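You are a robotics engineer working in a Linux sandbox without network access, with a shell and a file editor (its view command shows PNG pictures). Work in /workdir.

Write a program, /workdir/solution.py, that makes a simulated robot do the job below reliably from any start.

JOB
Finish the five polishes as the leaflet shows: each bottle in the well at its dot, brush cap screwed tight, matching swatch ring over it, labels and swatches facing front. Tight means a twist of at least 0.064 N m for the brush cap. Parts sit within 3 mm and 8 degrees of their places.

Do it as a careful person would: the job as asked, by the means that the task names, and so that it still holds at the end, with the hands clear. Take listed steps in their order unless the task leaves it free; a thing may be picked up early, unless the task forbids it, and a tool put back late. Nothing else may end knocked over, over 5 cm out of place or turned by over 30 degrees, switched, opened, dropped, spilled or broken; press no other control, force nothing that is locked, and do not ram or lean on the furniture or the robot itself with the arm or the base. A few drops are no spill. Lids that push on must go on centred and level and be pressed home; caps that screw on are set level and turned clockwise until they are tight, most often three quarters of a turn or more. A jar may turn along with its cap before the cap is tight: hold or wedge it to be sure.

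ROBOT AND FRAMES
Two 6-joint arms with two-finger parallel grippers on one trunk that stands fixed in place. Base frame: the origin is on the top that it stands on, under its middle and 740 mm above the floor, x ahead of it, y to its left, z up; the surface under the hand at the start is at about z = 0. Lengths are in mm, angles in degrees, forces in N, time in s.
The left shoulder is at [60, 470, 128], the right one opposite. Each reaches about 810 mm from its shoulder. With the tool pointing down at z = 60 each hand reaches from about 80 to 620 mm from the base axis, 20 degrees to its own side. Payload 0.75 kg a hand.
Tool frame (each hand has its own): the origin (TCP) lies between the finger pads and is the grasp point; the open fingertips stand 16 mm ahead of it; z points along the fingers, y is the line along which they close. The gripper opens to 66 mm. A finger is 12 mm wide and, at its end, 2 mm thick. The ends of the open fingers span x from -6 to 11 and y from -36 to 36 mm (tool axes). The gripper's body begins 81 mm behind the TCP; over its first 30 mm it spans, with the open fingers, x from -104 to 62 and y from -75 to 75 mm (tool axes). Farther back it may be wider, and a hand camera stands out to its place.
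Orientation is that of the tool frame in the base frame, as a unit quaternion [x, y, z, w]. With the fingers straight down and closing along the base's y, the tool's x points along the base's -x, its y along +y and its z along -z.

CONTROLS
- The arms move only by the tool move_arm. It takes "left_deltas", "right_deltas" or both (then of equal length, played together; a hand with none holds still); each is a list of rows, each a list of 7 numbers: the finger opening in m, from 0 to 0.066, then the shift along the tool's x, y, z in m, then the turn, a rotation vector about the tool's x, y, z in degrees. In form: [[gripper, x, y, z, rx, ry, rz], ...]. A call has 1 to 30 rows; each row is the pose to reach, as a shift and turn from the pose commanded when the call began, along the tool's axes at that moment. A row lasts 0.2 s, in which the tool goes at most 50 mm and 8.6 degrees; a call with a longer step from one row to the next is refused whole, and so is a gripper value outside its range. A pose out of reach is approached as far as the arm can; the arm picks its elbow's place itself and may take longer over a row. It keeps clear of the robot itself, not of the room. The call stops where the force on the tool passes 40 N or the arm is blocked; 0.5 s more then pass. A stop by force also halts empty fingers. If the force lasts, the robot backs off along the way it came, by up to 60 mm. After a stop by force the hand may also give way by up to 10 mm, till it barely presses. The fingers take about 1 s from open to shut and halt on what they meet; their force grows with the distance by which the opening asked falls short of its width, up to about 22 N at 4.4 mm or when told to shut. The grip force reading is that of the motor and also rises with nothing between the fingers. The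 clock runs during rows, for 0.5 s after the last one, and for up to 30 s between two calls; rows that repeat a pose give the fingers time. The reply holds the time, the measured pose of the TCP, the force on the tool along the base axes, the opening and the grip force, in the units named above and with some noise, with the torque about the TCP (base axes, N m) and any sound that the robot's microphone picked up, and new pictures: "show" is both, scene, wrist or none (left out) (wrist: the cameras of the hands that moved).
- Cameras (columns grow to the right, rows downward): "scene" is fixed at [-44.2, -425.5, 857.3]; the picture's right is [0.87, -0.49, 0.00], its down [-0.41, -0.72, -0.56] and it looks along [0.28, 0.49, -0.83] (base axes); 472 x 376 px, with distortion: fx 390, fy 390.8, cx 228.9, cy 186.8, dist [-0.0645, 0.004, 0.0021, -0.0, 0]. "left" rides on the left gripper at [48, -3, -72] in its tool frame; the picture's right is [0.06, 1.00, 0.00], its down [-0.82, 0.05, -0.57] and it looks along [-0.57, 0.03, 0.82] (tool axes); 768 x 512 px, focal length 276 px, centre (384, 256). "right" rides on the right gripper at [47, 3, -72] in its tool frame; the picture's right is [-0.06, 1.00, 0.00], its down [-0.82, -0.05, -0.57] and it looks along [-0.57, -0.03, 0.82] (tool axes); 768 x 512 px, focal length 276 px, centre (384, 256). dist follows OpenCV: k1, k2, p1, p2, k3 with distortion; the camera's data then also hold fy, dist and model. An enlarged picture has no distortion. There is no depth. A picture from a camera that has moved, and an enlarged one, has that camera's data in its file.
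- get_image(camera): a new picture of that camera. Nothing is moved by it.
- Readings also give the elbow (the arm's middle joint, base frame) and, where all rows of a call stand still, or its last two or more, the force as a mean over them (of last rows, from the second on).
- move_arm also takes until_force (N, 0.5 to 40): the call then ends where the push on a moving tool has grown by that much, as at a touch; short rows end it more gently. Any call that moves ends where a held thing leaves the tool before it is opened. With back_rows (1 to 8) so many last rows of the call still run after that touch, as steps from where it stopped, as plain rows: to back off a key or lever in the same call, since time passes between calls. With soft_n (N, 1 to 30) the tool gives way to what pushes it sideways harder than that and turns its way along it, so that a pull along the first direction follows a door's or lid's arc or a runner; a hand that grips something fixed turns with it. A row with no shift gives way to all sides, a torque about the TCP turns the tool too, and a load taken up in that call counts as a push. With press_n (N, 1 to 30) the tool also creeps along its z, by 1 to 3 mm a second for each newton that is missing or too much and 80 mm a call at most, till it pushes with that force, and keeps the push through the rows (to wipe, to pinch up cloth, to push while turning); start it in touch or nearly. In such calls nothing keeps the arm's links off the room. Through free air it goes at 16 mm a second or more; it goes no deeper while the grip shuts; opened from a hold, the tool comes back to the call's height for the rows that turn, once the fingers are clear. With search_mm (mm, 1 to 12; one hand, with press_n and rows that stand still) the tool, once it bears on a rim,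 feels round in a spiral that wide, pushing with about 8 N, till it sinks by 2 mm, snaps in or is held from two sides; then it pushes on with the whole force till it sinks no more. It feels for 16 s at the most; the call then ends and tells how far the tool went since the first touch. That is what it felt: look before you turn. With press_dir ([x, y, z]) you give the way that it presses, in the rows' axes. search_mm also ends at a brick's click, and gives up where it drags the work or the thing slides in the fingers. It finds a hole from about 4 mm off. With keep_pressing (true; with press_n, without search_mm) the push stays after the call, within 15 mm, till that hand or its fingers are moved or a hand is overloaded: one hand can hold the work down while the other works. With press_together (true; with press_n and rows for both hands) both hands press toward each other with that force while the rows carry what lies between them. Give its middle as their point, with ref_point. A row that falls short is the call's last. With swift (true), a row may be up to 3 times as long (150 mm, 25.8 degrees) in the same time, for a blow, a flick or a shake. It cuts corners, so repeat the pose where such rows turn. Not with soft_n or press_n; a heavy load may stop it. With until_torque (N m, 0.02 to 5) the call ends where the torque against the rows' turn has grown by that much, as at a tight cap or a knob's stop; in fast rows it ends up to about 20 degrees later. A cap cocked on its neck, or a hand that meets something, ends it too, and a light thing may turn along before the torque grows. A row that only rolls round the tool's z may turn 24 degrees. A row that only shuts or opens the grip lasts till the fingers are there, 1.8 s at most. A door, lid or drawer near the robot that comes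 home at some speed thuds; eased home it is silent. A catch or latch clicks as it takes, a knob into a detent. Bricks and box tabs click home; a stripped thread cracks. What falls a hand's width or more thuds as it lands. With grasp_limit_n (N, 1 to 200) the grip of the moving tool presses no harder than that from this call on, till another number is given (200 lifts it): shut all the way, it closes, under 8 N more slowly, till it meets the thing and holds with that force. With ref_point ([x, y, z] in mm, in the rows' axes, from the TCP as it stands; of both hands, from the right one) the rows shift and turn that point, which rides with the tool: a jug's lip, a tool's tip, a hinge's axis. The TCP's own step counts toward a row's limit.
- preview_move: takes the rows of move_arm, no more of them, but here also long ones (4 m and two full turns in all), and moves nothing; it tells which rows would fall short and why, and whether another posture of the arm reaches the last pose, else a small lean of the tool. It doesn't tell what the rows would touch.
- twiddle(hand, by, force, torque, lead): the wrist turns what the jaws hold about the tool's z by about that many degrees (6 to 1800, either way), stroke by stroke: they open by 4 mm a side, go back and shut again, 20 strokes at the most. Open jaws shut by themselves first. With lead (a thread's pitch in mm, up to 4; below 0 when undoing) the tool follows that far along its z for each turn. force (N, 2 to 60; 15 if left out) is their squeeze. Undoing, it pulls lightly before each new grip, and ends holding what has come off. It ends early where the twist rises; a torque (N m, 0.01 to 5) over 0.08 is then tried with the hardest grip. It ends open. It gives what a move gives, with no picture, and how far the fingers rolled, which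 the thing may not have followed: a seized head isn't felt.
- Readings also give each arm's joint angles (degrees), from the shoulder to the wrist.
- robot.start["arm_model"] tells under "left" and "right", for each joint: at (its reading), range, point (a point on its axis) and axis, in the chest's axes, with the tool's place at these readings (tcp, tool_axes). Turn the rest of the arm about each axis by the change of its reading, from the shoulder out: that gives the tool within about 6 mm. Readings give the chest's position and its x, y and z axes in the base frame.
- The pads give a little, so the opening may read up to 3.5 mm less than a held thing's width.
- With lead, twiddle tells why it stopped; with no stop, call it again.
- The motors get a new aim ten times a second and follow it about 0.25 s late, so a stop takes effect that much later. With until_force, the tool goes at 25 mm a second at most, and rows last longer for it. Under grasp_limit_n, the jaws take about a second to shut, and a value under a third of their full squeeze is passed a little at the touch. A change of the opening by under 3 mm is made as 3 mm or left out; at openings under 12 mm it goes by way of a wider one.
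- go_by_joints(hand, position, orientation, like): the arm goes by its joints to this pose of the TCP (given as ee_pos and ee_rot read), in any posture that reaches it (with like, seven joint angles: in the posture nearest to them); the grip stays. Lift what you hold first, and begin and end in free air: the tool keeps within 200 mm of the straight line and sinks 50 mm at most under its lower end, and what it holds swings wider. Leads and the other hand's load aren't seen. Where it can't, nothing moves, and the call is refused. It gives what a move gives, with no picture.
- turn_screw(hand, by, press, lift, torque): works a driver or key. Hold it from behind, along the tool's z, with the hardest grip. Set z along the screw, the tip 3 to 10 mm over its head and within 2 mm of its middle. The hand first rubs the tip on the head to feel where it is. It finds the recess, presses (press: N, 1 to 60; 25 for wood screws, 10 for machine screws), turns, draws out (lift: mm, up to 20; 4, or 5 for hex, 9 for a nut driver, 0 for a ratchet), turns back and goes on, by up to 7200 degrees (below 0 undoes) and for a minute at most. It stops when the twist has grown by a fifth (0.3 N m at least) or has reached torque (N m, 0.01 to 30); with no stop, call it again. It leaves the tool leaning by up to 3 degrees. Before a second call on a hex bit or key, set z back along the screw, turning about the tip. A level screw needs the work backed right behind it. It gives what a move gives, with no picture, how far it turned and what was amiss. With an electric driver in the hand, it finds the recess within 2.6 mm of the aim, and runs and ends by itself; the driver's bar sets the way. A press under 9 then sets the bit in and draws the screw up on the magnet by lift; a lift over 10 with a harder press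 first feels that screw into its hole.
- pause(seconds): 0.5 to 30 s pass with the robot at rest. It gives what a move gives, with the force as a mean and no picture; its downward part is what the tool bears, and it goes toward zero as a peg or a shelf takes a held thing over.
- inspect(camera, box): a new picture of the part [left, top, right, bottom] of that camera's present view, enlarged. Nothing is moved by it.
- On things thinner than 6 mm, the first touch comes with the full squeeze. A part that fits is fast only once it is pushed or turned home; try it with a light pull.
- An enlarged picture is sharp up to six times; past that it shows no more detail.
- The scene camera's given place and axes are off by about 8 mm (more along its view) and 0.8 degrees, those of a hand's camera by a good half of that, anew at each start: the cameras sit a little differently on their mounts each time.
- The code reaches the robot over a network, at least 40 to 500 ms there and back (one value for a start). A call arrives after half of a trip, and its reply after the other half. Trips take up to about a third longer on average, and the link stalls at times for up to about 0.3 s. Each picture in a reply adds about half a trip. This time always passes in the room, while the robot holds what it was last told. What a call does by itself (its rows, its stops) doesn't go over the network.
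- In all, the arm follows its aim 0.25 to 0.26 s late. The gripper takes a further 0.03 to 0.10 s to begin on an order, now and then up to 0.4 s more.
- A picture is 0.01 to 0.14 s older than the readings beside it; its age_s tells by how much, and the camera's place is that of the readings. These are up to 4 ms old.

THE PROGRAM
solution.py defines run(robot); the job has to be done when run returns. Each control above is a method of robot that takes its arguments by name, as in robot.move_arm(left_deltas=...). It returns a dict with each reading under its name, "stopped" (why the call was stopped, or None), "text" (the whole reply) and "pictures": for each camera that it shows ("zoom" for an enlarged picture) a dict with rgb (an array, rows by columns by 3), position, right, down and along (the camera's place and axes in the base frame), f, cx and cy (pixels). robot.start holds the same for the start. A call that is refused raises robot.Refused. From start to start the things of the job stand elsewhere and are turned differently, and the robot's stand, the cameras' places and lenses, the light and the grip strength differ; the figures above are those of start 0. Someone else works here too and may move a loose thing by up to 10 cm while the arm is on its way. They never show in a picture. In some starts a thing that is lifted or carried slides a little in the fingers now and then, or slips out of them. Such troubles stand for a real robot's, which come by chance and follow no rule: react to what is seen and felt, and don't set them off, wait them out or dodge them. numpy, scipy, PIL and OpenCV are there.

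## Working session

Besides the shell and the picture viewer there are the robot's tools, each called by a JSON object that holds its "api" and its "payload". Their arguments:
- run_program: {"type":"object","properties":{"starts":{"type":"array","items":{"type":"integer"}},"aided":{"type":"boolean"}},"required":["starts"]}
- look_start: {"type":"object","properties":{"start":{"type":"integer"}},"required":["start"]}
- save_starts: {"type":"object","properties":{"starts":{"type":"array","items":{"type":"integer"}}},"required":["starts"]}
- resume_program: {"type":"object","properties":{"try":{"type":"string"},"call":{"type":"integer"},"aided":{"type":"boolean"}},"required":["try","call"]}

Start 0 reads:
t: 0.0
left_ee_pos: [344.5, 73.1, 249.5]
left_ee_rot: [0.004, 1.0, 0.007, -0.004]
left_force: [-0.7, 0.7, -0.2]
left_torque: [0.01, 0.01, -0.03]
left_finger_gap: 66.0
left_grip_force: 0.1
left_joint angles: [54.4, 31.6, 0.0, 39.6, 0.0, 109.8, 54.0]
left_elbow: [181.1, 300.9, 352.1]
right_ee_pos: [315.7, -272.7, 256.7]
right_ee_rot: [-0.001, 1.0, -0.005, -0.007]
right_force: [0.0, -0.6, 0.3]
right_torque: [0.03, -0.03, -0.03]
right_finger_gap: 66.0
right_grip_force: 0.0
right_joint angles: [37.6, -6.0, 0.0, 91.5, 0.1, 95.6, 37.4]
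right_elbow: [81.8, -453.1, 432.9]
chest position: [0.1, 0.0, 128.1]
chest axes: [[1.0, -0.0002, 0.0], [0.0002, 1.0, 0.0], [0.0, 0.0, 1.0]]
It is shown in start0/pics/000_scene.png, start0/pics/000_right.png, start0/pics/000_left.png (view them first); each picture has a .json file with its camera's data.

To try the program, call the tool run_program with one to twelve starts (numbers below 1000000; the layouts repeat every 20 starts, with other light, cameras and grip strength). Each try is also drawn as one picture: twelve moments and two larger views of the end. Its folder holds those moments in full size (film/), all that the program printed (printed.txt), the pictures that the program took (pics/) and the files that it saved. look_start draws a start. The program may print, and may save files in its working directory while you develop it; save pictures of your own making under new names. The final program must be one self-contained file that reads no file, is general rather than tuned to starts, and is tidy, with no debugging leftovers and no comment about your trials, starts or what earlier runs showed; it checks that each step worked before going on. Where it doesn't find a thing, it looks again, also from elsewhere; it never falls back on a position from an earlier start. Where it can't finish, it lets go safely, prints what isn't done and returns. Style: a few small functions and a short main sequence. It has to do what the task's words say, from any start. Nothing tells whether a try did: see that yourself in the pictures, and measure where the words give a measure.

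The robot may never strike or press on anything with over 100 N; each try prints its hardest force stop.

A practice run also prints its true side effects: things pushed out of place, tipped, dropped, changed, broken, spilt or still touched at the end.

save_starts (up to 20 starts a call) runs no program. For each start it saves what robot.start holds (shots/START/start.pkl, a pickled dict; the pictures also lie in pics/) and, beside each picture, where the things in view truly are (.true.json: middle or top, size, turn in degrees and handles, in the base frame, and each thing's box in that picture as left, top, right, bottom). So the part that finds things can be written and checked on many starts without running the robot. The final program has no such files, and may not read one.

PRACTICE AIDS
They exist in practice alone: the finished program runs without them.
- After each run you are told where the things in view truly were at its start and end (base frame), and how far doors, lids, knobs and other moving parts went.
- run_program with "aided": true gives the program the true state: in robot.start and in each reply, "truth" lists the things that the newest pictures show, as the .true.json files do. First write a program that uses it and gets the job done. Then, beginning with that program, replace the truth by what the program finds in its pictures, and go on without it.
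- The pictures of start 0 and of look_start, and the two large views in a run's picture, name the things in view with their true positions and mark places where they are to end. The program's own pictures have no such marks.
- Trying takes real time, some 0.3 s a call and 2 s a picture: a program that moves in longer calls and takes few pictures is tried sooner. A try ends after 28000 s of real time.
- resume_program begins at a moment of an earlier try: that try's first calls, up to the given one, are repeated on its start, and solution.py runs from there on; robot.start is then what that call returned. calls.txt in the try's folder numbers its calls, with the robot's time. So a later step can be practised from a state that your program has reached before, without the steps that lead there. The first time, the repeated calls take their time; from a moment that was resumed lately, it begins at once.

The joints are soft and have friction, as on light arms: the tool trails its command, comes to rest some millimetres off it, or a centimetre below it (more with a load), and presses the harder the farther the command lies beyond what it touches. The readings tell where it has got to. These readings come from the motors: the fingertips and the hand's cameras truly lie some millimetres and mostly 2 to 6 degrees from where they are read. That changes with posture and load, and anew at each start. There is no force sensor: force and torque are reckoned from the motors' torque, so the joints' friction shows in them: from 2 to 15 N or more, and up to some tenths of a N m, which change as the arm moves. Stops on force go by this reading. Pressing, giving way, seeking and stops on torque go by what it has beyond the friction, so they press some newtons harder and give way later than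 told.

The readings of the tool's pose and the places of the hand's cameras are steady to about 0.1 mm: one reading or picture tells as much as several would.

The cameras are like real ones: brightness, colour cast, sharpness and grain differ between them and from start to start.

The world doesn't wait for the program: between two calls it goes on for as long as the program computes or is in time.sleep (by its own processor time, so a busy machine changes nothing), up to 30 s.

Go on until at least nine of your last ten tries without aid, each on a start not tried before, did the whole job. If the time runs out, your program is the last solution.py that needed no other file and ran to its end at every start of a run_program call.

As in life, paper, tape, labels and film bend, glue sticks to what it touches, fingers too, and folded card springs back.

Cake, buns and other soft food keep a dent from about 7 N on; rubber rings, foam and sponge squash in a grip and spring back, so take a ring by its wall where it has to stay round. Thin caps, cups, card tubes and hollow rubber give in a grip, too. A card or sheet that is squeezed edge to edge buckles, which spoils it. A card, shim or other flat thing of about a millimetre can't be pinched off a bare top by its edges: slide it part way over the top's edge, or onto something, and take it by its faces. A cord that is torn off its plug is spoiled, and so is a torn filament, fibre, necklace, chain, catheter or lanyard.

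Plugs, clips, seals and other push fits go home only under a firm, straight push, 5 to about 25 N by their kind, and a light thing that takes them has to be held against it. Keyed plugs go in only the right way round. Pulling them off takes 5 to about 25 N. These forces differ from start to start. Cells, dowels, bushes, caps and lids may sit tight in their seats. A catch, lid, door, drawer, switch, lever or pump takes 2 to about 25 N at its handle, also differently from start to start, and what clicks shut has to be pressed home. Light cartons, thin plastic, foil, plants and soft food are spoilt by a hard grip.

```bash
cd /workdir; ls -laR . | head -50; cat start0/pics/*.json; nproc; free -g; python3 -V; pip list 2>/dev/null
```

```text
.:
total 16
drwxr-xr-x  4 agent agent 4096 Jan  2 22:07 .
drwxr-xr-x 22 root  root  4096 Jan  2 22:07 ..
drwxr-xr-x  2 agent agent 4096 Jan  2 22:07 pics
drwxr-xr-x  3 agent agent 4096 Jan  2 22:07 start0

./pics:
total 8
drwxr-xr-x 2 agent agent 4096 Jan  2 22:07 .
drwxr-xr-x 4 agent agent 4096 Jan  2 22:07 ..

./start0:
total 12
drwxr-xr-x 3 agent agent 4096 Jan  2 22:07 .
drwxr-xr-x 4 agent agent 4096 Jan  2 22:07 ..
drwxr-xr-x 2 agent agent 4096 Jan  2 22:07 pics

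./start0/pics:
total 1420
drwxr-xr-x 2 agent agent   4096 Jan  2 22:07 .
drwxr-xr-x 3 agent agent   4096 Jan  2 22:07 ..
-rw-r--r-- 1 agent agent    194 Jan  1  1970 000_left.json
-rw-r--r-- 1 agent agent 505544 Jan  1  1970 000_left.png
-rw-r--r-- 1 agent agent    198 Jan  1  1970 000_right.json
-rw-r--r-- 1 agent agent 613153 Jan  1  1970 000_right.png
-rw-r--r-- 1 agent agent    271 Jan  1  1970 000_scene.json
-rw-r--r-- 1 agent agent 307698 Jan  1  1970 000_scene.png
{"position": [297.3, 68.7, 322.2], "right": [-0.0534, 0.9985, 0.0146], "down": [0.8221, 0.0356, 0.5681], "along": [0.5667, 0.0424, -0.8228], "f": 275.5, "cx": 384.0, "cy": 256.0, "age_s": 0.046}{"position": [269.1, -268.8, 329.6], "right": [0.0572, 0.9983, -0.0105], "down": [0.8251, -0.0413, 0.5635], "along": [0.5621, -0.0409, -0.8261], "f": 275.5, "cx": 384.0, "cy": 256.0, "age_s": 0.018}{"position": [-44.2, -425.5, 857.3], "right": [0.8691, -0.4947, 0.0], "down": [-0.4098, -0.7199, -0.5602], "along": [0.2772, 0.4869, -0.8283], "f": 390.0, "cx": 228.9, "cy": 186.8, "fy": 390.8, "dist": [-0.0645, 0.004, 0.0021, -0.0, 0], "model": "radial", "age_s": 0.074}2
               total        used        free      shared  buff/cache   available
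Mem:               3           0           3           0           0           3
Swap:              0           0           0
Python 3.13.15
```

View /workdir/start0/pics/000_scene.png

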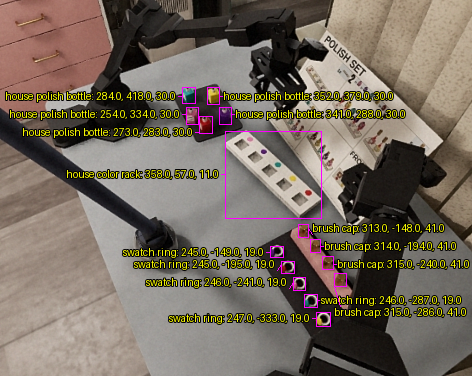

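View /workdir/start0/pics/000_right.png

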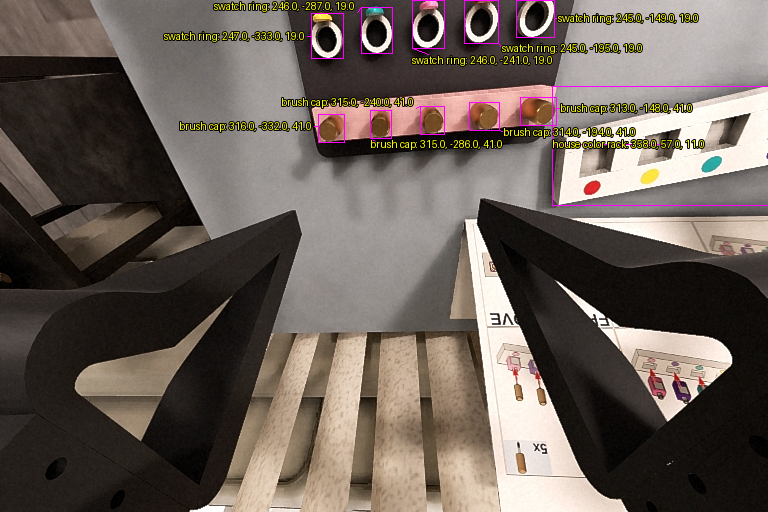

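View /workdir/start0/pics/000_left.png

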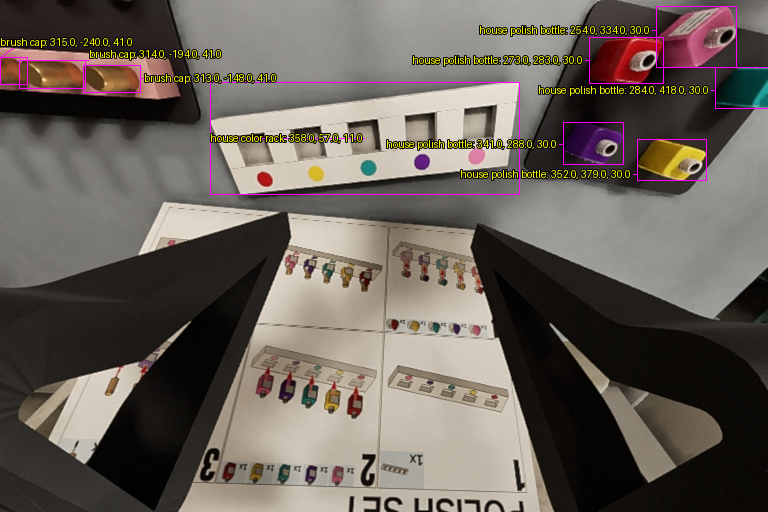

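{"api": "save_starts", "payload": {"starts": [0,1,2,3,4,5,6,7,8,9,10,11,12,13,14,15,16,17,18,19]}}

```text
shots/0: start.pkl, pics/000_scene.true.json, pics/000_right.true.json, pics/000_left.true.json
shots/1: start.pkl, pics/000_scene.true.json, pics/000_right.true.json, pics/000_left.true.json
shots/2: start.pkl, pics/000_scene.true.json, pics/000_right.true.json, pics/000_left.true.json
shots/3: start.pkl, pics/000_scene.true.json, pics/000_right.true.json, pics/000_left.true.json
shots/4: start.pkl, pics/000_scene.true.json, pics/000_right.true.json, pics/000_left.true.json
shots/5: start.pkl, pics/000_scene.true.json, pics/000_right.true.json, pics/000_left.true.json
shots/6: start.pkl, pics/000_scene.true.json, pics/000_right.true.json, pics/000_left.true.json
shots/7: start.pkl, pics/000_scene.true.json, pics/000_right.true.json, pics/000_left.true.json
shots/8: start.pkl, pics/000_scene.true.json, pics/000_right.true.json, pics/000_left.true.json
shots/9: start.pkl, pics/000_scene.true.json, pics/000_right.true.json, pics/000_left.true.json
shots/10: start.pkl, pics/000_scene.true.json, pics/000_right.true.json, pics/000_left.true.json
shots/11: start.pkl, pics/000_scene.true.json, pics/000_right.true.json, pics/000_left.true.json
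shots/12: start.pkl, pics/000_scene.true.json, pics/000_right.true.json, pics/000_left.true.json
shots/13: start.pkl, pics/000_scene.true.json, pics/000_right.true.json, pics/000_left.true.json
shots/14: start.pkl, pics/000_scene.true.json, pics/000_right.true.json, pics/000_left.true.json
shots/15: start.pkl, pics/000_scene.true.json, pics/000_right.true.json, pics/000_left.true.json
shots/16: start.pkl, pics/000_scene.true.json, pics/000_right.true.json, pics/000_left.true.json
shots/17: start.pkl, pics/000_scene.true.json, pics/000_right.true.json, pics/000_left.true.json
shots/18: start.pkl, pics/000_scene.true.json, pics/000_right.true.json, pics/000_left.true.json
shots/19: start.pkl, pics/000_scene.true.json, pics/000_right.true.json, pics/000_left.true.json
```

{"api": "look_start", "payload": {"start": 1}}

```text
t: 0.0
left_ee_pos: [349.7, 45.4, 214.4]
left_ee_rot: [0.003, 1.0, 0.007, -0.005]
left_force: [-0.6, 1.6, -0.3]
left_torque: [-0.07, -0.03, 0.01]
left_finger_gap: 66.0
left_grip_force: 0.1
left_joint angles: [55.7, 37.3, 0.0, 36.5, 0.1, 107.2, 55.3]
left_elbow: [188.9, 280.9, 331.0]
right_ee_pos: [415.6, -434.8, 240.2]
right_ee_rot: [-0.001, 1.0, -0.002, -0.008]
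right_force: [0.6, -0.5, 0.5]
right_torque: [-0.03, 0.03, -0.01]
right_finger_gap: 66.0
right_grip_force: 0.0
right_joint angles: [5.7, 0.3, 0.0, 87.4, -0.1, 93.4, 5.6]
right_elbow: [121.0, -464.1, 428.1]
chest position: [0.1, 0.2, 128.2]
chest axes: [[1.0, -0.0002, 0.0], [0.0002, 1.0, 0.0], [0.0, 0.0, 1.0]]
pictures: runs/002_start1/pics/000_scene.png, runs/002_start1/pics/000_right.png, runs/002_start1/pics/000_left.png
```

```bash
cd /workdir; ls -R shots/0 runs; cat shots/0/pics/000_scene.true.json; echo; cat shots/0/pics/000_left.true.json; python3 -c "
import pickle
s=pickle.load(open('shots/0/start.pkl','rb'))
for k,v in s.items():
    if k=='pictures':
        for c,p in v.items(): print(c,{a:(b.shape if a=='rgb' else b) for a,b in p.items()})
    else: print(k,v)
"; python3 -c "
import numpy,scipy,cv2,PIL; print(numpy.__version__,scipy.__version__,cv2.__version__,PIL.__version__)"; python3 -c "import matplotlib"; python3 -c "import torch"; python3 -c "import sklearn"; which gcc g++ cc
```

```text
runs:
002_start1

runs/002_start1:
pics

runs/002_start1/pics:
000_left.json
000_left.png
000_right.json
000_right.png
000_scene.json
000_scene.png

shots/0:
pics
start.pkl

shots/0/pics:
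000_left.json
000_left.png
000_left.true.json
000_right.json
000_right.png
000_right.true.json
000_scene.json
000_scene.png
000_scene.true.json
{"time_s": 0.0, "things": [{"name": "house color rack", "centre": [358.0, 57.0, 11.0], "size": [300.0, 77.0, 21.0], "yaw": 100.0, "tilt": 0, "foot_top_z": [0.0, 21.0], "box": [225, 131, 321, 218]}, {"name": "house polish bottle", "centre": [284.0, 418.0, 30.0], "size": [30.0, 30.0, 47.0], "yaw": -89.0, "tilt": 0, "foot_top_z": [6.0, 53.0], "box": [182, 87, 195, 103]}, {"name": "house polish bottle", "centre": [254.0, 334.0, 30.0], "size": [30.0, 30.0, 47.0], "yaw": -39.0, "tilt": 0, "foot_top_z": [6.0, 53.0], "box": [186, 107, 198, 124]}, {"name": "house polish bottle", "centre": [273.0, 283.0, 30.0], "size": [30.0, 30.0, 47.0], "yaw": -92.0, "tilt": 0, "foot_top_z": [6.0, 53.0], "box": [199, 116, 212, 133]}, {"name": "house polish bottle", "centre": [352.0, 379.0, 30.0], "size": [30.0, 30.0, 47.0], "yaw": -100.0, "tilt": 0, "foot_top_z": [6.0, 53.0], "box": [207, 87, 219, 104]}, {"name": "house polish bottle", "centre": [341.0, 288.0, 30.0], "size": [30.0, 30.0, 47.0], "yaw": 80.0, "tilt": 0, "foot_top_z": [6.0, 53.0], "box": [219, 107, 231, 124]}, {"name": "swatch ring", "centre": [245.0, -149.0, 19.0], "size": [27.0, 31.0, 26.0], "yaw": -89.0, "tilt": 0, "foot_top_z": [6.0, 32.0], "box": [270, 246, 283, 257]}, {"name": "swatch ring", "centre": [245.0, -195.0, 19.0], "size": [27.0, 31.0, 26.0], "yaw": -89.0, "tilt": 0, "foot_top_z": [6.0, 32.0], "box": [281, 261, 294, 273]}, {"name": "swatch ring", "centre": [246.0, -241.0, 19.0], "size": [27.0, 31.0, 26.0], "yaw": -89.0, "tilt": 0, "foot_top_z": [6.0, 32.0], "box": [293, 277, 305, 290]}, {"name": "swatch ring", "centre": [246.0, -287.0, 19.0], "size": [27.0, 31.0, 26.0], "yaw":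 -89.0, "tilt": 0, "foot_top_z": [6.0, 32.0], "box": [304, 294, 317, 307]}, {"name": "swatch ring", "centre": [247.0, -333.0, 19.0], "size": [27.0, 31.0, 26.0], "yaw": -89.0, "tilt": 0, "foot_top_z": [6.0, 32.0], "box": [316, 312, 330, 326]}, {"name": "brush cap", "centre": [313.0, -148.0, 41.0], "size": [18.0, 18.0, 62.0], "yaw": -89.0, "tilt": 0, "foot_top_z": [10.0, 72.0], "box": [298, 224, 308, 237]}, {"name": "brush cap", "centre": [314.0, -194.0, 41.0], "size": [18.0, 18.0, 62.0], "yaw": -89.0, "tilt": 0, "foot_top_z": [10.0, 72.0], "box": [310, 239, 320, 252]}, {"name": "brush cap", "centre": [315.0, -240.0, 41.0], "size": [18.0, 18.0, 62.0], "yaw": -89.0, "tilt": 0, "foot_top_z": [10.0, 72.0], "box": [322, 256, 333, 269]}, {"name": "brush cap", "centre": [315.0, -286.0, 41.0], "size": [18.0, 18.0, 62.0], "yaw": -89.0, "tilt": 0, "foot_top_z": [10.0, 72.0], "box": [334, 273, 346, 286]}, {"name": "brush cap", "centre": [316.0, -332.0, 41.0], "size": [18.0, 18.0, 62.0], "yaw": -89.0, "tilt": 0, "foot_top_z": [10.0, 72.0]}]}
{"time_s": 0.0, "things": [{"name": "house color rack", "centre": [358.0, 57.0, 11.0], "size": [300.0, 77.0, 21.0], "yaw": 100.0, "tilt": 0, "foot_top_z": [0.0, 21.0], "box": [210, 82, 519, 194]}, {"name": "house polish bottle", "centre": [284.0, 418.0, 30.0], "size": [30.0, 30.0, 47.0], "yaw": -89.0, "tilt": 0, "foot_top_z": [6.0, 53.0], "box": [715, 67, 768, 108]}, {"name": "house polish bottle", "centre": [254.0, 334.0, 30.0], "size": [30.0, 30.0, 47.0], "yaw": -39.0, "tilt": 0, "foot_top_z": [6.0, 53.0], "box": [656, 6, 736, 67]}, {"name": "house polish bottle", "centre": [273.0, 283.0, 30.0], "size": [30.0, 30.0, 47.0], "yaw": -92.0, "tilt": 0, "foot_top_z": [6.0, 53.0], "box": [589, 37, 663, 83]}, {"name": "house polish bottle", "centre": [352.0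, 379.0, 30.0], "size": [30.0, 30.0, 47.0], "yaw": -100.0, "tilt": 0, "foot_top_z": [6.0, 53.0], "box": [637, 139, 706, 180]}, {"name": "house polish bottle", "centre": [341.0, 288.0, 30.0], "size": [30.0, 30.0, 47.0], "yaw": 80.0, "tilt": 0, "foot_top_z": [6.0, 53.0], "box": [563, 122, 623, 164]}, {"name": "swatch ring", "centre": [245.0, -149.0, 19.0], "size": [27.0, 31.0, 26.0], "yaw": -89.0, "tilt": 0, "foot_top_z": [6.0, 32.0]}, {"name": "swatch ring", "centre": [245.0, -195.0, 19.0], "size": [27.0, 31.0, 26.0], "yaw": -89.0, "tilt": 0, "foot_top_z": [6.0, 32.0]}, {"name": "swatch ring", "centre": [246.0, -241.0, 19.0], "size": [27.0, 31.0, 26.0], "yaw": -89.0, "tilt": 0, "foot_top_z": [6.0, 32.0]}, {"name": "swatch ring", "centre": [246.0, -287.0, 19.0], "size": [27.0, 31.0, 26.0], "yaw": -89.0, "tilt": 0, "foot_top_z": [6.0, 32.0]}, {"name": "swatch ring", "centre": [247.0, -333.0, 19.0], "size": [27.0, 31.0, 26.0], "yaw": -89.0, "tilt": 0, "foot_top_z": [6.0, 32.0]}, {"name": "brush cap", "centre": [313.0, -148.0, 41.0], "size": [18.0, 18.0, 62.0], "yaw": -89.0, "tilt": 0, "foot_top_z": [10.0, 72.0], "box": [83, 65, 140, 92]}, {"name": "brush cap", "centre": [314.0, -194.0, 41.0], "size": [18.0, 18.0, 62.0], "yaw": -89.0, "tilt": 0, "foot_top_z": [10.0, 72.0], "box": [19, 60, 85, 88]}, {"name": "brush cap", "centre": [315.0, -240.0, 41.0], "size": [18.0, 18.0, 62.0], "yaw": -89.0, "tilt": 0, "foot_top_z": [10.0, 72.0], "box": [0, 57, 27, 84]}, {"name": "brush cap", "centre": [315.0, -286.0, 41.0], "size": [18.0, 18.0, 62.0], "yaw": -89.0, "tilt": 0, "foot_top_z": [10.0, 72.0]}, {"name": "brush cap", "centre": [316.0, -332.0, 41.0], "size": [18.0, 18.0, 62.0], "yaw": -89.0, "tilt": 0, "foot_top_z": [10.0, 72.0]}]}stopped None
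text t: 0.0
left_ee_pos: [344.5, 73.1, 249.5]
left_ee_rot: [0.004, 1.0, 0.007, -0.004]
left_force: [-0.7, 0.7, -0.2]
left_torque: [0.01, 0.01, -0.03]
left_finger_gap: 66.0
left_grip_force: 0.1
left_joint angles: [54.4, 31.6, 0.0, 39.6, 0.0, 109.8, 54.0]
left_elbow: [181.1, 300.9, 352.1]
right_ee_pos: [315.7, -272.7, 256.7]
right_ee_rot: [-0.001, 1.0, -0.005, -0.007]
right_force: [0.0, -0.6, 0.3]
right_torque: [0.03, -0.03, -0.03]
right_finger_gap: 66.0
right_grip_force: 0.0
right_joint angles: [37.6, -6.0, 0.0, 91.5, 0.1, 95.6, 37.4]
right_elbow: [81.8, -453.1, 432.9]
chest position: [0.1, 0.0, 128.1]
chest axes: [[1.0, -0.0002, 0.0], [0.0002, 1.0, 0.0], [0.0, 0.0, 1.0]]
t 0.0
left_ee_pos [344.5, 73.1, 249.5]
left_ee_rot [0.004, 1.0, 0.007, -0.004]
left_force [-0.7, 0.7, -0.2]
left_torque [0.01, 0.01, -0.03]
left_finger_gap 66.0
left_grip_force 0.1
left_joint angles [54.4, 31.6, 0.0, 39.6, 0.0, 109.8, 54.0]
left_elbow [181.1, 300.9, 352.1]
right_ee_pos [315.7, -272.7, 256.7]
right_ee_rot [-0.001, 1.0, -0.005, -0.007]
right_force [0.0, -0.6, 0.3]
right_torque [0.03, -0.03, -0.03]
right_finger_gap 66.0
right_grip_force 0.0
right_joint angles [37.6, -6.0, 0.0, 91.5, 0.1, 95.6, 37.4]
right_elbow [81.8, -453.1, 432.9]
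chest position [0.1, 0.0, 128.1]
chest axes [[1.0, -0.0002, 0.0], [0.0002, 1.0, 0.0], [0.0, 0.0, 1.0]]
scene {'position': array([ -44.2, -425.5,  857.3]), 'right': array([ 0.8691, -0.4947,  0.    ]), 'down': array([-0.4098, -0.7199, -0.5602]), 'along': array([ 0.2772,  0.4869, -0.8283]), 'f': 390.0, 'cx': 228.9, 'cy': 186.8, 'fy': 390.8, 'dist': array([-0.0645,  0.004 ,  0.0021, -0.    ,  0.    ]), 'model': 'radial', 'age_s': 0.074, 'rgb': (376, 472, 3)}
right {'position': array([ 269.1, -268.8,  329.6]), 'right': array([ 0.0572,  0.9983, -0.0105]), 'down': array([ 0.8251, -0.0413,  0.5635]), 'along': array([ 0.5621, -0.0409, -0.8261]), 'f': 275.5, 'cx': 384.0, 'cy': 256.0, 'age_s': 0.018, 'rgb': (512, 768, 3)}
left {'position': array([297.3,  68.7, 322.2]), 'right': array([-0.0534,  0.9985,  0.0146]), 'down': array([0.8221, 0.0356, 0.5681]), 'along': array([ 0.5667,  0.0424, -0.8228]), 'f': 275.5, 'cx': 384.0, 'cy': 256.0, 'age_s': 0.046, 'rgb': (512, 768, 3)}
arm_model {'left': {'at': [54.37, 31.57, 0.0, 39.58, -0.01, 109.82, 53.97], 'range': [[-175.0, 175.0], [-104.0, 70.0], [0.0, 0.0], [2.0, 178.0], [-175.0, 175.0], [-105.0, 126.0], [-175.0, 175.0]], 'point': [[60.0, 470.0, -48.0], [60.0, 470.0, 0.0], [60.0, 470.0, 0.0], [181.1, 301.1, 224.4], [291.3, 147.2, 289.0], [346.4, 70.3, 321.3], [345.4, 71.8, 216.6]], 'axis': [[0.0, 0.0, -1.0], [0.8128, 0.5825, 0.0], [0.0, 0.0, 0.0], [0.8128, 0.5825, 0.0], [-0.5513, 0.7693, -0.323], [0.8128, 0.5825, 0.0001], [0.0098, -0.0138, 0.9999]], 'slides': [False, False, False, False, False, False, False], 'tcp': [344.6, 73.1, 121.6], 'tool_axes': [[-0.9999, 0.0062, 0.0091], [0.0063, 0.9999, 0.0138], [-0.009, 0.0138, -0.9999]]}, 'right': {'at': [37.61, -6.03, 0.0, 91.47, 0.09, 95.58, 37.44], 'range': [[-175.0, 175.0], [-104.0, 70.0], [0.0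, 0.0], [2.0, 178.0], [-175.0, 175.0], [-105.0, 126.0], [-175.0, 175.0]], 'point': [[60.0, -470.0, -48.0], [60.0, -470.0, 0.0], [60.0, -470.0, 0.0], [82.0, -453.1, 304.6], [239.9, -331.4, 320.5], [318.9, -270.6, 328.4], [317.3, -271.6, 223.7]], 'axis': [[0.0, 0.0, 1.0], [-0.6103, 0.7922, 0.0], [0.0, 0.0, 0.0], [-0.6103, 0.7922, 0.0], [0.7897, 0.6084, 0.0794], [-0.6104, 0.7921, 0.0016], [-0.0152, -0.0097, -0.9998]], 'slides': [False, False, False, False, False, False, False], 'tcp': [315.9, -272.5, 128.7], 'tool_axes': [[-0.9999, -0.0023, 0.0144], [-0.0024, 1.0, -0.0097], [-0.0144, -0.0097, -0.9998]]}}
2.3.5 1.16.1 4.12.0 12.3.0Traceback (most recent call last):
  File "<string>", line 1, in <module>
    import matplotlib
ModuleNotFoundError: No module named 'matplotlib'
Traceback (most recent call last):
  File "<string>", line 1, in <module>
    import torch
ModuleNotFoundError: No module named 'torch'
Traceback (most recent call last):
  File "<string>", line 1, in <module>
    import sklearn
ModuleNotFoundError: No module named 'sklearn'
which: no gcc in (/usr/local/sbin:/usr/local/bin:/usr/sbin:/usr/bin:/sbin:/bin)
which: no g++ in (/usr/local/sbin:/usr/local/bin:/usr/sbin:/usr/bin:/sbin:/bin)
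which: no cc in (/usr/local/sbin:/usr/local/bin:/usr/sbin:/usr/bin:/sbin:/bin)
```

View /workdir/runs/002_start1/pics/000_scene.png

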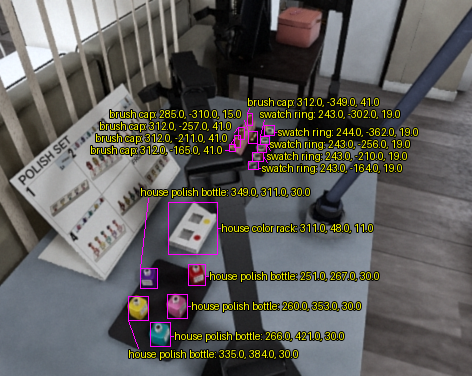

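```bash
cd /workdir; cat > tab.py <<'E'
import json,pickle,numpy as np
for s in range(20):
    st=pickle.load(open(f'shots/{s}/start.pkl','rb'))
    T={}
    for c in ['scene','left','right']:
        for t in json.load(open(f'shots/{s}/pics/000_{c}.true.json'))['things']:
            T[(t['name'],tuple(t['centre']))]=t
    print('== start',s,'L',st['left_ee_pos'],'R',st['right_ee_pos'],'scene',st['pictures']['scene']['position'],st['pictures']['scene']['rgb'].shape,st['pictures']['scene']['f'], 'f',st['pictures']['left']['f'],st['pictures']['right']['f'],st['pictures']['left']['rgb'].shape, 'chest',st['chest position'])
    names=sorted(set(k[0] for k in T))
    for n in names:
        L=[t for k,t in T.items() if k[0]==n]
        print('  ',n,L[0]['size'],' '.join('(%d,%d,%d|%d,t%d)'%(*t['centre'],t['yaw'],t['tilt']) for t in L), set(tuple(t['size']) for t in L) if len(set(tuple(t['size']) for t in L))>1 else '', set(k for t in L for k in t)-{'name','centre','size','yaw','tilt','foot_top_z','box'} or '')
E
python3 tab.py
```

```text
== start 0 L [344.5, 73.1, 249.5] R [315.7, -272.7, 256.7] scene [ -44.2 -425.5  857.3] (376, 472, 3) 390.0 f 275.5 275.5 (512, 768, 3) chest [0.1, 0.0, 128.1]
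   brush cap [18.0, 18.0, 62.0] (313,-148,41|-89,t0) (314,-194,41|-89,t0) (315,-240,41|-89,t0) (315,-286,41|-89,t0) (316,-332,41|-89,t0)  
   house color rack [300.0, 77.0, 21.0] (358,57,11|100,t0)  
   house polish bottle [30.0, 30.0, 47.0] (284,418,30|-89,t0) (254,334,30|-39,t0) (273,283,30|-92,t0) (352,379,30|-100,t0) (341,288,30|80,t0)  
   swatch ring [27.0, 31.0, 26.0] (245,-149,19|-89,t0) (245,-195,19|-89,t0) (246,-241,19|-89,t0) (246,-287,19|-89,t0) (247,-333,19|-89,t0)  
== start 1 L [349.7, 45.4, 214.4] R [415.6, -434.8, 240.2] scene [ 24.4 709.  742.6] (376, 472, 3) 377.3 f 275.5 275.5 (512, 768, 3) chest [0.1, 0.2, 128.2]
   brush cap [18.0, 18.0, 62.0] (312,-165,41|-90,t0) (312,-211,41|-90,t0) (312,-257,41|-90,t0) (285,-310,15|86,t91) (312,-349,41|-90,t0)  
   house color rack [300.0, 77.0, 21.0] (311,48,11|-93,t0)  
   house polish bottle [30.0, 30.0, 47.0] (266,421,30|-87,t0) (260,353,30|-101,t0) (251,267,30|-139,t0) (335,384,30|-98,t0) (349,311,30|-162,t0)  
   swatch ring [27.0, 31.0, 26.0] (243,-164,19|-90,t0) (243,-210,19|-90,t0) (243,-256,19|-90,t0) (243,-302,19|-90,t0) (244,-362,19|77,t0)  
== start 2 L [394.8, 470.7, 203.0] R [271.8, -318.3, 342.0] scene [  32.1  -30.9 1089. ] (376, 472, 3) 368.7 f 275.5 275.5 (512, 768, 3) chest [-0.1, 0.2, 127.9]
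   brush cap [18.0, 18.0, 62.0] (380,-268,41|-90,t0) (380,-314,41|-90,t0) (380,-360,41|-90,t0) (411,-391,15|-99,t91) (380,-452,41|-90,t0)  
   house color rack [300.0, 77.0, 21.0] (340,-64,11|-91,t0)  
   house polish bottle [30.0, 30.0, 47.0] (312,348,30|-84,t0) (328,281,30|111,t0) (322,201,30|-53,t0) (383,314,30|-95,t0) (382,243,30|-81,t0)  
   swatch ring [27.0, 31.0, 26.0] (311,-268,19|-90,t0) (311,-314,19|-90,t0) (311,-360,19|-90,t0) (311,-406,19|-90,t0) (311,-452,19|-90,t0)  
== start 3 L [351.8, 27.3, 218.0] R [310.1, -280.6, 282.1] scene [ 73.5 557.2 854.5] (376, 472, 3) 351.9 f 275.5 275.5 (512, 768, 3) chest [0.1, 0.1, 128.1]
   brush cap [18.0, 18.0, 62.0] (326,-169,41|-93,t0) (324,-215,41|-93,t0) (348,-277,15|93,t91) (320,-307,41|-93,t0) (318,-353,41|-93,t0)  
   house color rack [300.0, 77.0, 21.0] (284,47,11|-79,t0)  
   house polish bottle [30.0, 30.0, 47.0] (248,398,30|22,t0) (256,351,30|-91,t0) (267,284,30|-80,t0) (324,395,30|-88,t0) (332,324,30|-74,t0)  
   swatch ring [27.0, 31.0, 26.0] (257,-166,19|-93,t0) (255,-212,19|-93,t0) (253,-258,19|-93,t0) (251,-304,19|-93,t0) (243,-364,19|176,t0)  
== start 4 L [396.2, 469.5, 261.9] R [263.7, -407.1, 267.0] scene [-131.5   63.2 1074.2] (376, 472, 3) 363.7 f 275.5 275.5 (512, 768, 3) chest [0.1, 0.1, 127.8]
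   brush cap [18.0, 18.0, 62.0] (287,-217,41|-92,t0) (286,-263,41|-92,t0) (284,-309,41|-92,t0) (256,-358,15|-100,t91) (281,-401,41|-92,t0)  
   house color rack [300.0, 77.0, 21.0] (226,19,11|87,t0)  
   house polish bottle [30.0, 30.0, 47.0] (219,402,30|-91,t0) (212,316,30|-74,t0) (203,267,30|-94,t0) (285,361,30|-102,t0) (276,257,30|17,t0)  
   swatch ring [27.0, 31.0, 26.0] (218,-215,19|-92,t0) (217,-261,19|-92,t0) (215,-307,19|-92,t0) (214,-353,19|-92,t0) (212,-399,19|-92,t0)  
== start 5 L [388.2, 625.0, 190.9] R [389.2, -380.9, 284.9] scene [ -52.1  134.2 1120.1] (376, 472, 3) 350.6 f 275.5 275.5 (512, 768, 3) chest [0.1, 0.2, 128.0]
   brush cap [18.0, 18.0, 62.0] (330,-168,41|-90,t0) (330,-214,41|-90,t0) (330,-260,41|-90,t0) (330,-306,41|-90,t0) (330,-352,41|-90,t0)  
   house color rack [300.0, 77.0, 21.0] (300,39,11|-83,t0)  
   house polish bottle [30.0, 30.0, 47.0] (271,439,30|-81,t0) (272,371,30|-95,t0) (278,303,30|-84,t0) (343,409,30|-92,t0) (342,350,30|108,t0)  
   swatch ring [27.0, 31.0, 26.0] (261,-168,19|-90,t0) (261,-214,19|-90,t0) (261,-260,19|-90,t0) (261,-306,19|-90,t0) (261,-352,19|-90,t0)  
== start 6 L [348.3, 50.1, 214.9] R [341.6, -240.3, 257.7] scene [-113.3  -29.3  979.7] (376, 472, 3) 449.0 f 275.5 275.5 (512, 768, 3) chest [0.1, -0.1, 128.0]
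   brush cap [18.0, 18.0, 62.0] (327,-159,41|-92,t0) (325,-205,41|-92,t0) (323,-251,41|-92,t0) (322,-296,41|-92,t0) (320,-342,41|-92,t0)  
   house color rack [300.0, 77.0, 21.0] (367,47,11|95,t0)  
   house polish bottle [30.0, 30.0, 47.0] (279,354,30|-105,t0) (274,286,30|-94,t0) (355,380,30|-102,t0) (346,309,30|-88,t0)  
   polish set leaflet [420.0, 193.0, 265.0] (543,54,133|-86,t0)  
   swatch ring [27.0, 31.0, 26.0] (258,-156,19|-92,t0) (256,-202,19|-92,t0) (255,-248,19|-92,t0) (253,-294,19|-92,t0) (251,-340,19|-92,t0)  
== start 7 L [288.4, 3.1, 215.4] R [394.0, -422.6, 283.1] scene [  53.   137.4 1020.4] (376, 472, 3) 381.2 f 275.5 275.5 (512, 768, 3) chest [0.1, -0.1, 128.0]
   brush cap [18.0, 18.0, 62.0] (365,-214,41|-86,t0) (368,-260,41|-86,t0) (371,-306,41|-86,t0) (344,-357,15|85,t91) (378,-397,41|-86,t0)  
   house color rack [300.0, 77.0, 21.0] (400,6,11|85,t0)  
   house polish bottle [30.0, 30.0, 47.0] (308,376,30|169,t0) (314,307,30|-108,t0) (305,240,30|-97,t0) (392,329,30|-105,t0) (379,259,30|-91,t0)  
   swatch ring [27.0, 31.0, 26.0] (296,-219,19|-86,t0) (299,-265,19|-86,t0) (303,-310,19|-86,t0) (306,-356,19|-86,t0) (309,-402,19|-86,t0)  
== start 8 L [349.8, 39.9, 214.2] R [334.9, -314.4, 264.1] scene [ -34.1 -227.5  989.1] (376, 472, 3) 418.0 f 275.5 275.5 (512, 768, 3) chest [0.0, 0.3, 127.9]
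   brush cap [18.0, 18.0, 62.0] (357,-161,15|10,t91) (330,-214,41|-90,t0) (330,-260,41|-90,t0) (330,-306,41|-90,t0) (330,-352,41|-90,t0)  
   house color rack [300.0, 77.0, 21.0] (285,40,11|-96,t0)  
   house polish bottle [30.0, 30.0, 47.0] (258,363,30|-103,t0) (255,295,30|-92,t0) (334,391,30|-100,t0) (338,335,30|124,t0)  
   polish set leaflet [420.0, 193.0, 265.0] (502,72,133|-91,t0)  
   swatch ring [27.0, 31.0, 26.0] (261,-168,19|-90,t0) (261,-214,19|-90,t0) (261,-260,19|-90,t0) (261,-306,19|-90,t0) (261,-352,19|-90,t0)  
== start 9 L [341.3, 85.5, 214.6] R [345.5, -234.1, 216.1] scene [ -39.   -69.9 1013. ] (376, 472, 3) 436.9 f 275.5 275.5 (512, 768, 3) chest [-0.2, -0.1, 127.9]
   brush cap [18.0, 18.0, 62.0] (346,-159,41|-89,t0) (346,-205,41|-89,t0) (347,-251,41|-89,t0) (347,-297,41|-89,t0) (348,-343,41|-89,t0)  
   house color rack [300.0, 77.0, 21.0] (336,67,11|-94,t0)  
   house polish bottle [30.0, 30.0, 47.0] (264,439,30|-90,t0) (255,371,30|-104,t0) (265,310,30|-32,t0) (336,408,30|64,t0) (323,328,30|-87,t0)  
   swatch ring [27.0, 31.0, 26.0] (277,-159,19|-89,t0) (277,-205,19|-89,t0) (278,-251,19|-89,t0) (278,-297,19|-89,t0) (279,-343,19|-89,t0)  
== start 10 L [288.3, 3.2, 213.9] R [272.5, -225.9, 327.8] scene [-172.1  106.  1352. ] (376, 472, 3) 482.1 f 275.5 275.5 (512, 768, 3) chest [0.0, -0.1, 128.1]
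   brush cap [18.0, 18.0, 62.0] (324,-166,41|-88,t0) (325,-212,41|-88,t0) (327,-258,41|-88,t0) (329,-304,41|-88,t0) (330,-350,41|-88,t0)  
   house color rack [300.0, 77.0, 21.0] (313,59,11|-72,t0)  
   house polish bottle [30.0, 30.0, 47.0] (284,428,30|-83,t0) (274,351,30|5,t0) (288,293,30|-86,t0) (356,397,30|-94,t0) (356,326,30|-80,t0)  
   swatch ring [27.0, 31.0, 26.0] (255,-169,19|-88,t0) (256,-215,19|-88,t0) (258,-261,19|-88,t0) (260,-307,19|-88,t0) (261,-373,19|-171,t0)  
== start 11 L [287.3, 20.0, 214.0] R [310.7, -280.0, 322.9] scene [-136.2  310.1 1342.8] (376, 472, 3) 482.1 f 275.5 275.5 (512, 768, 3) chest [-0.0, -0.0, 128.1]
   brush cap [18.0, 18.0, 62.0] (316,-160,41|-90,t0) (316,-206,41|-90,t0) (316,-252,41|-90,t0) (316,-298,41|-90,t0) (316,-344,41|-90,t0)  
   house color rack [300.0, 77.0, 21.0] (273,50,11|-96,t0)  
   house polish bottle [30.0, 30.0, 47.0] (289,457,30|-106,t0) (281,398,30|166,t0) (239,331,30|-109,t0) (354,378,30|58,t0) (327,328,30|-66,t0)  
   swatch ring [27.0, 31.0, 26.0] (247,-160,19|-90,t0) (247,-206,19|-90,t0) (247,-252,19|-90,t0) (247,-298,19|-90,t0) (248,-344,19|-90,t0)  
== start 12 L [287.7, -9.4, 214.0] R [310.5, -279.5, 336.0] scene [   9.7   82.8 1023.4] (376, 472, 3) 412.4 f 275.5 275.5 (512, 768, 3) chest [-0.0, -0.0, 127.9]
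   brush cap [18.0, 18.0, 62.0] (352,-229,15|87,t91) (380,-264,41|-90,t0) (380,-310,41|-90,t0) (380,-356,41|-90,t0) (380,-402,41|-90,t0)  
   house color rack [300.0, 77.0, 21.0] (328,-14,11|-82,t0)  
   house polish bottle [30.0, 30.0, 47.0] (340,394,30|-91,t0) (329,327,30|-105,t0) (324,259,30|-94,t0) (406,352,30|-102,t0) (396,282,30|-88,t0)  
   swatch ring [27.0, 31.0, 26.0] (311,-218,19|-90,t0) (311,-264,19|-90,t0) (311,-310,19|-90,t0) (311,-356,19|-90,t0) (311,-402,19|-90,t0)  
== start 13 L [348.8, 51.7, 213.7] R [286.8, -206.4, 274.0] scene [-216.1  746.1 1072.4] (376, 472, 3) 482.1 f 275.5 275.5 (512, 768, 3) chest [-0.0, 0.1, 128.1]
   brush cap [18.0, 18.0, 62.0] (332,-160,41|-88,t0) (334,-206,41|-88,t0) (336,-252,41|-88,t0) (337,-298,41|-88,t0) (339,-344,41|-88,t0)  
   house color rack [300.0, 77.0, 21.0] (336,41,11|-88,t0)  
   house polish bottle [30.0, 30.0, 47.0] (261,419,30|-84,t0) (259,351,30|-98,t0) (259,300,30|-25,t0) (332,385,30|-95,t0) (330,314,30|-81,t0)  
   swatch ring [27.0, 31.0, 26.0] (263,-163,19|-88,t0) (265,-209,19|-88,t0) (267,-255,19|-88,t0) (269,-301,19|-88,t0) (271,-347,19|-88,t0)  
== start 14 L [288.3, -9.0, 214.3] R [271.2, -409.0, 316.2] scene [  29.5  -50.9 1024.5] (376, 472, 3) 404.6 f 275.5 275.5 (512, 768, 3) chest [-0.1, -0.1, 128.0]
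   brush cap [18.0, 18.0, 62.0] (368,-270,41|-94,t0) (390,-315,15|-90,t91) (362,-362,41|-94,t0) (359,-407,41|-94,t0) (356,-453,41|-94,t0)  
   house color rack [300.0, 77.0, 21.0] (373,-57,11|-87,t0)  
   house polish bottle [30.0, 30.0, 47.0] (309,312,30|-115,t0) (311,239,30|82,t0) (316,152,30|47,t0) (385,284,30|-99,t0) (382,184,30|-162,t0)  
   swatch ring [27.0, 31.0, 26.0] (299,-265,19|-94,t0) (296,-311,19|-94,t0) (293,-357,19|-94,t0) (290,-403,19|-94,t0) (287,-449,19|-94,t0)  
== start 15 L [345.2, 70.0, 214.1] R [271.5, -226.5, 309.2] scene [ -40.2 -130.  1002.3] (376, 472, 3) 424.0 f 275.5 275.5 (512, 768, 3) chest [0.1, 0.2, 127.9]
   brush cap [18.0, 18.0, 62.0] (328,-163,41|-93,t0) (326,-209,41|-93,t0) (323,-255,41|-93,t0) (321,-300,41|-93,t0) (319,-346,41|-93,t0)  
   house color rack [300.0, 77.0, 21.0] (322,63,11|-75,t0)  
   house polish bottle [30.0, 30.0, 47.0] (262,420,30|-84,t0) (260,352,30|-98,t0) (249,300,30|53,t0) (333,387,30|-95,t0) (343,338,30|154,t0)  
   swatch ring [27.0, 31.0, 26.0] (259,-159,19|-93,t0) (257,-205,19|-93,t0) (255,-251,19|-93,t0) (252,-297,19|-93,t0) (256,-355,19|8,t0)  
== start 16 L [396.1, 469.5, 248.7] R [285.4, -346.9, 253.9] scene [-251.2  465.2  836.9] (376, 472, 3) 478.0 f 275.5 275.5 (512, 768, 3) chest [0.1, -0.0, 128.0]
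   brush cap [18.0, 18.0, 62.0] (361,-265,41|-87,t0) (364,-311,41|-87,t0) (367,-357,41|-87,t0) (369,-403,41|-87,t0) (372,-449,41|-87,t0)  
   house color rack [300.0, 77.0, 21.0] (324,-60,11|90,t0)  
   house polish bottle [30.0, 30.0, 47.0] (309,331,30|-82,t0) (309,263,30|-96,t0) (330,206,30|-173,t0) (381,300,30|-93,t0) (398,237,30|15,t0)  
   swatch ring [27.0, 31.0, 26.0] (292,-269,19|-87,t0) (295,-315,19|-87,t0) (298,-361,19|-87,t0) (301,-407,19|-87,t0) (295,-464,19|-166,t0)  
== start 17 L [395.0, 471.3, 202.8] R [295.9, -295.6, 312.4] scene [ -10.9  172.6 1063.9] (376, 472, 3) 356.3 f 275.5 275.5 (512, 768, 3) chest [-0.1, 0.2, 128.1]
   brush cap [18.0, 18.0, 62.0] (400,-261,41|-93,t0) (398,-307,41|-93,t0) (395,-353,41|-93,t0) (419,-403,15|-97,t91) (390,-445,41|-93,t0)  
   house color rack [300.0, 77.0, 21.0] (352,-22,11|-91,t0)  
   house polish bottle [30.0, 30.0, 47.0] (306,329,30|-82,t0) (307,253,30|7,t0) (311,193,30|-85,t0) (377,298,30|-93,t0) (379,227,30|-79,t0)  
   swatch ring [27.0, 31.0, 26.0] (331,-257,19|-93,t0) (329,-303,19|-93,t0) (326,-349,19|-93,t0) (324,-395,19|-93,t0) (319,-456,19|104,t0)  
== start 18 L [287.3, 12.8, 214.5] R [334.3, -250.0, 268.3] scene [-178.9  287.6 1312. ] (376, 472, 3) 482.1 f 275.5 275.5 (512, 768, 3) chest [0.0, -0.0, 128.0]
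   brush cap [18.0, 18.0, 62.0] (316,-158,41|-82,t0) (323,-204,41|-82,t0) (329,-249,41|-82,t0) (336,-295,41|-82,t0) (343,-340,41|-82,t0)  
   house color rack [300.0, 77.0, 21.0] (296,63,11|-98,t0)  
   house polish bottle [30.0, 30.0, 47.0] (282,413,30|6,t0) (270,364,30|-95,t0) (276,297,30|-84,t0) (341,403,30|-92,t0) (344,332,30|-78,t0)  
   swatch ring [27.0, 31.0, 26.0] (248,-168,19|-82,t0) (238,-215,19|85,t0) (261,-259,19|-82,t0) (268,-305,19|-82,t0) (275,-350,19|-82,t0)  
== start 19 L [286.0, 32.3, 264.8] R [335.4, -249.2, 262.3] scene [  25.4  281.4 1012.3] (376, 472, 3) 361.2 f 275.5 275.5 (512, 768, 3) chest [0.1, 0.0, 127.9]
   brush cap [18.0, 18.0, 62.0] (350,-157,41|-99,t0) (342,-203,41|-99,t0) (335,-248,41|-99,t0) (328,-294,41|-99,t0) (321,-339,41|-99,t0)  
   house color rack [300.0, 77.0, 21.0] (339,62,11|-104,t0)  
   house polish bottle [30.0, 30.0, 47.0] (288,449,30|-108,t0) (279,391,30|-173,t0) (233,324,30|-111,t0) (339,390,30|-119,t0) (309,325,30|-105,t0)  
   swatch ring [27.0, 31.0, 26.0] (282,-147,19|-99,t0) (274,-192,19|-99,t0) (267,-238,19|-99,t0) (260,-283,19|-99,t0) (253,-329,19|-99,t0)  
```

```bash
cd /workdir; mkdir -p view; cat > mont.py <<'E'
import sys,cv2,numpy as np
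def mont(files,cols,w,out,labels=None):
    ims=[]
    for i,f in enumerate(files):
        im=cv2.imread(f) if isinstance(f,str) else f
        h=int(im.shape[0]*w/im.shape[1]); im=cv2.resize(im,(w,h),interpolation=cv2.INTER_AREA if w<im.shape[1] else cv2.INTER_CUBIC)
        cv2.putText(im,str(labels[i] if labels else i),(4,16),0,0.55,(0,255,0),2)
        ims.append(im)
    H=max(i.shape[0] for i in ims)
    ims=[cv2.copyMakeBorder(i,0,H-i.shape[0],0,0,0) for i in ims]
    while len(ims)%cols: ims.append(np.zeros_like(ims[0]))
    cv2.imwrite(out,np.vstack([np.hstack(ims[i:i+cols]) for i in range(0,len(ims),cols)]))
if __name__=='__main__':
    import os
    fs=sys.argv[4:]
    mont(fs,int(sys.argv[2]),int(sys.argv[3]),sys.argv[1],[os.path.basename(f)[:-4] for f in fs])
E
python3 -c "
from mont import mont
mont([f'shots/{s}/pics/000_scene.png' for s in range(20)],4,472,'view/scenes.png')
"
```

```text
(no output)
```

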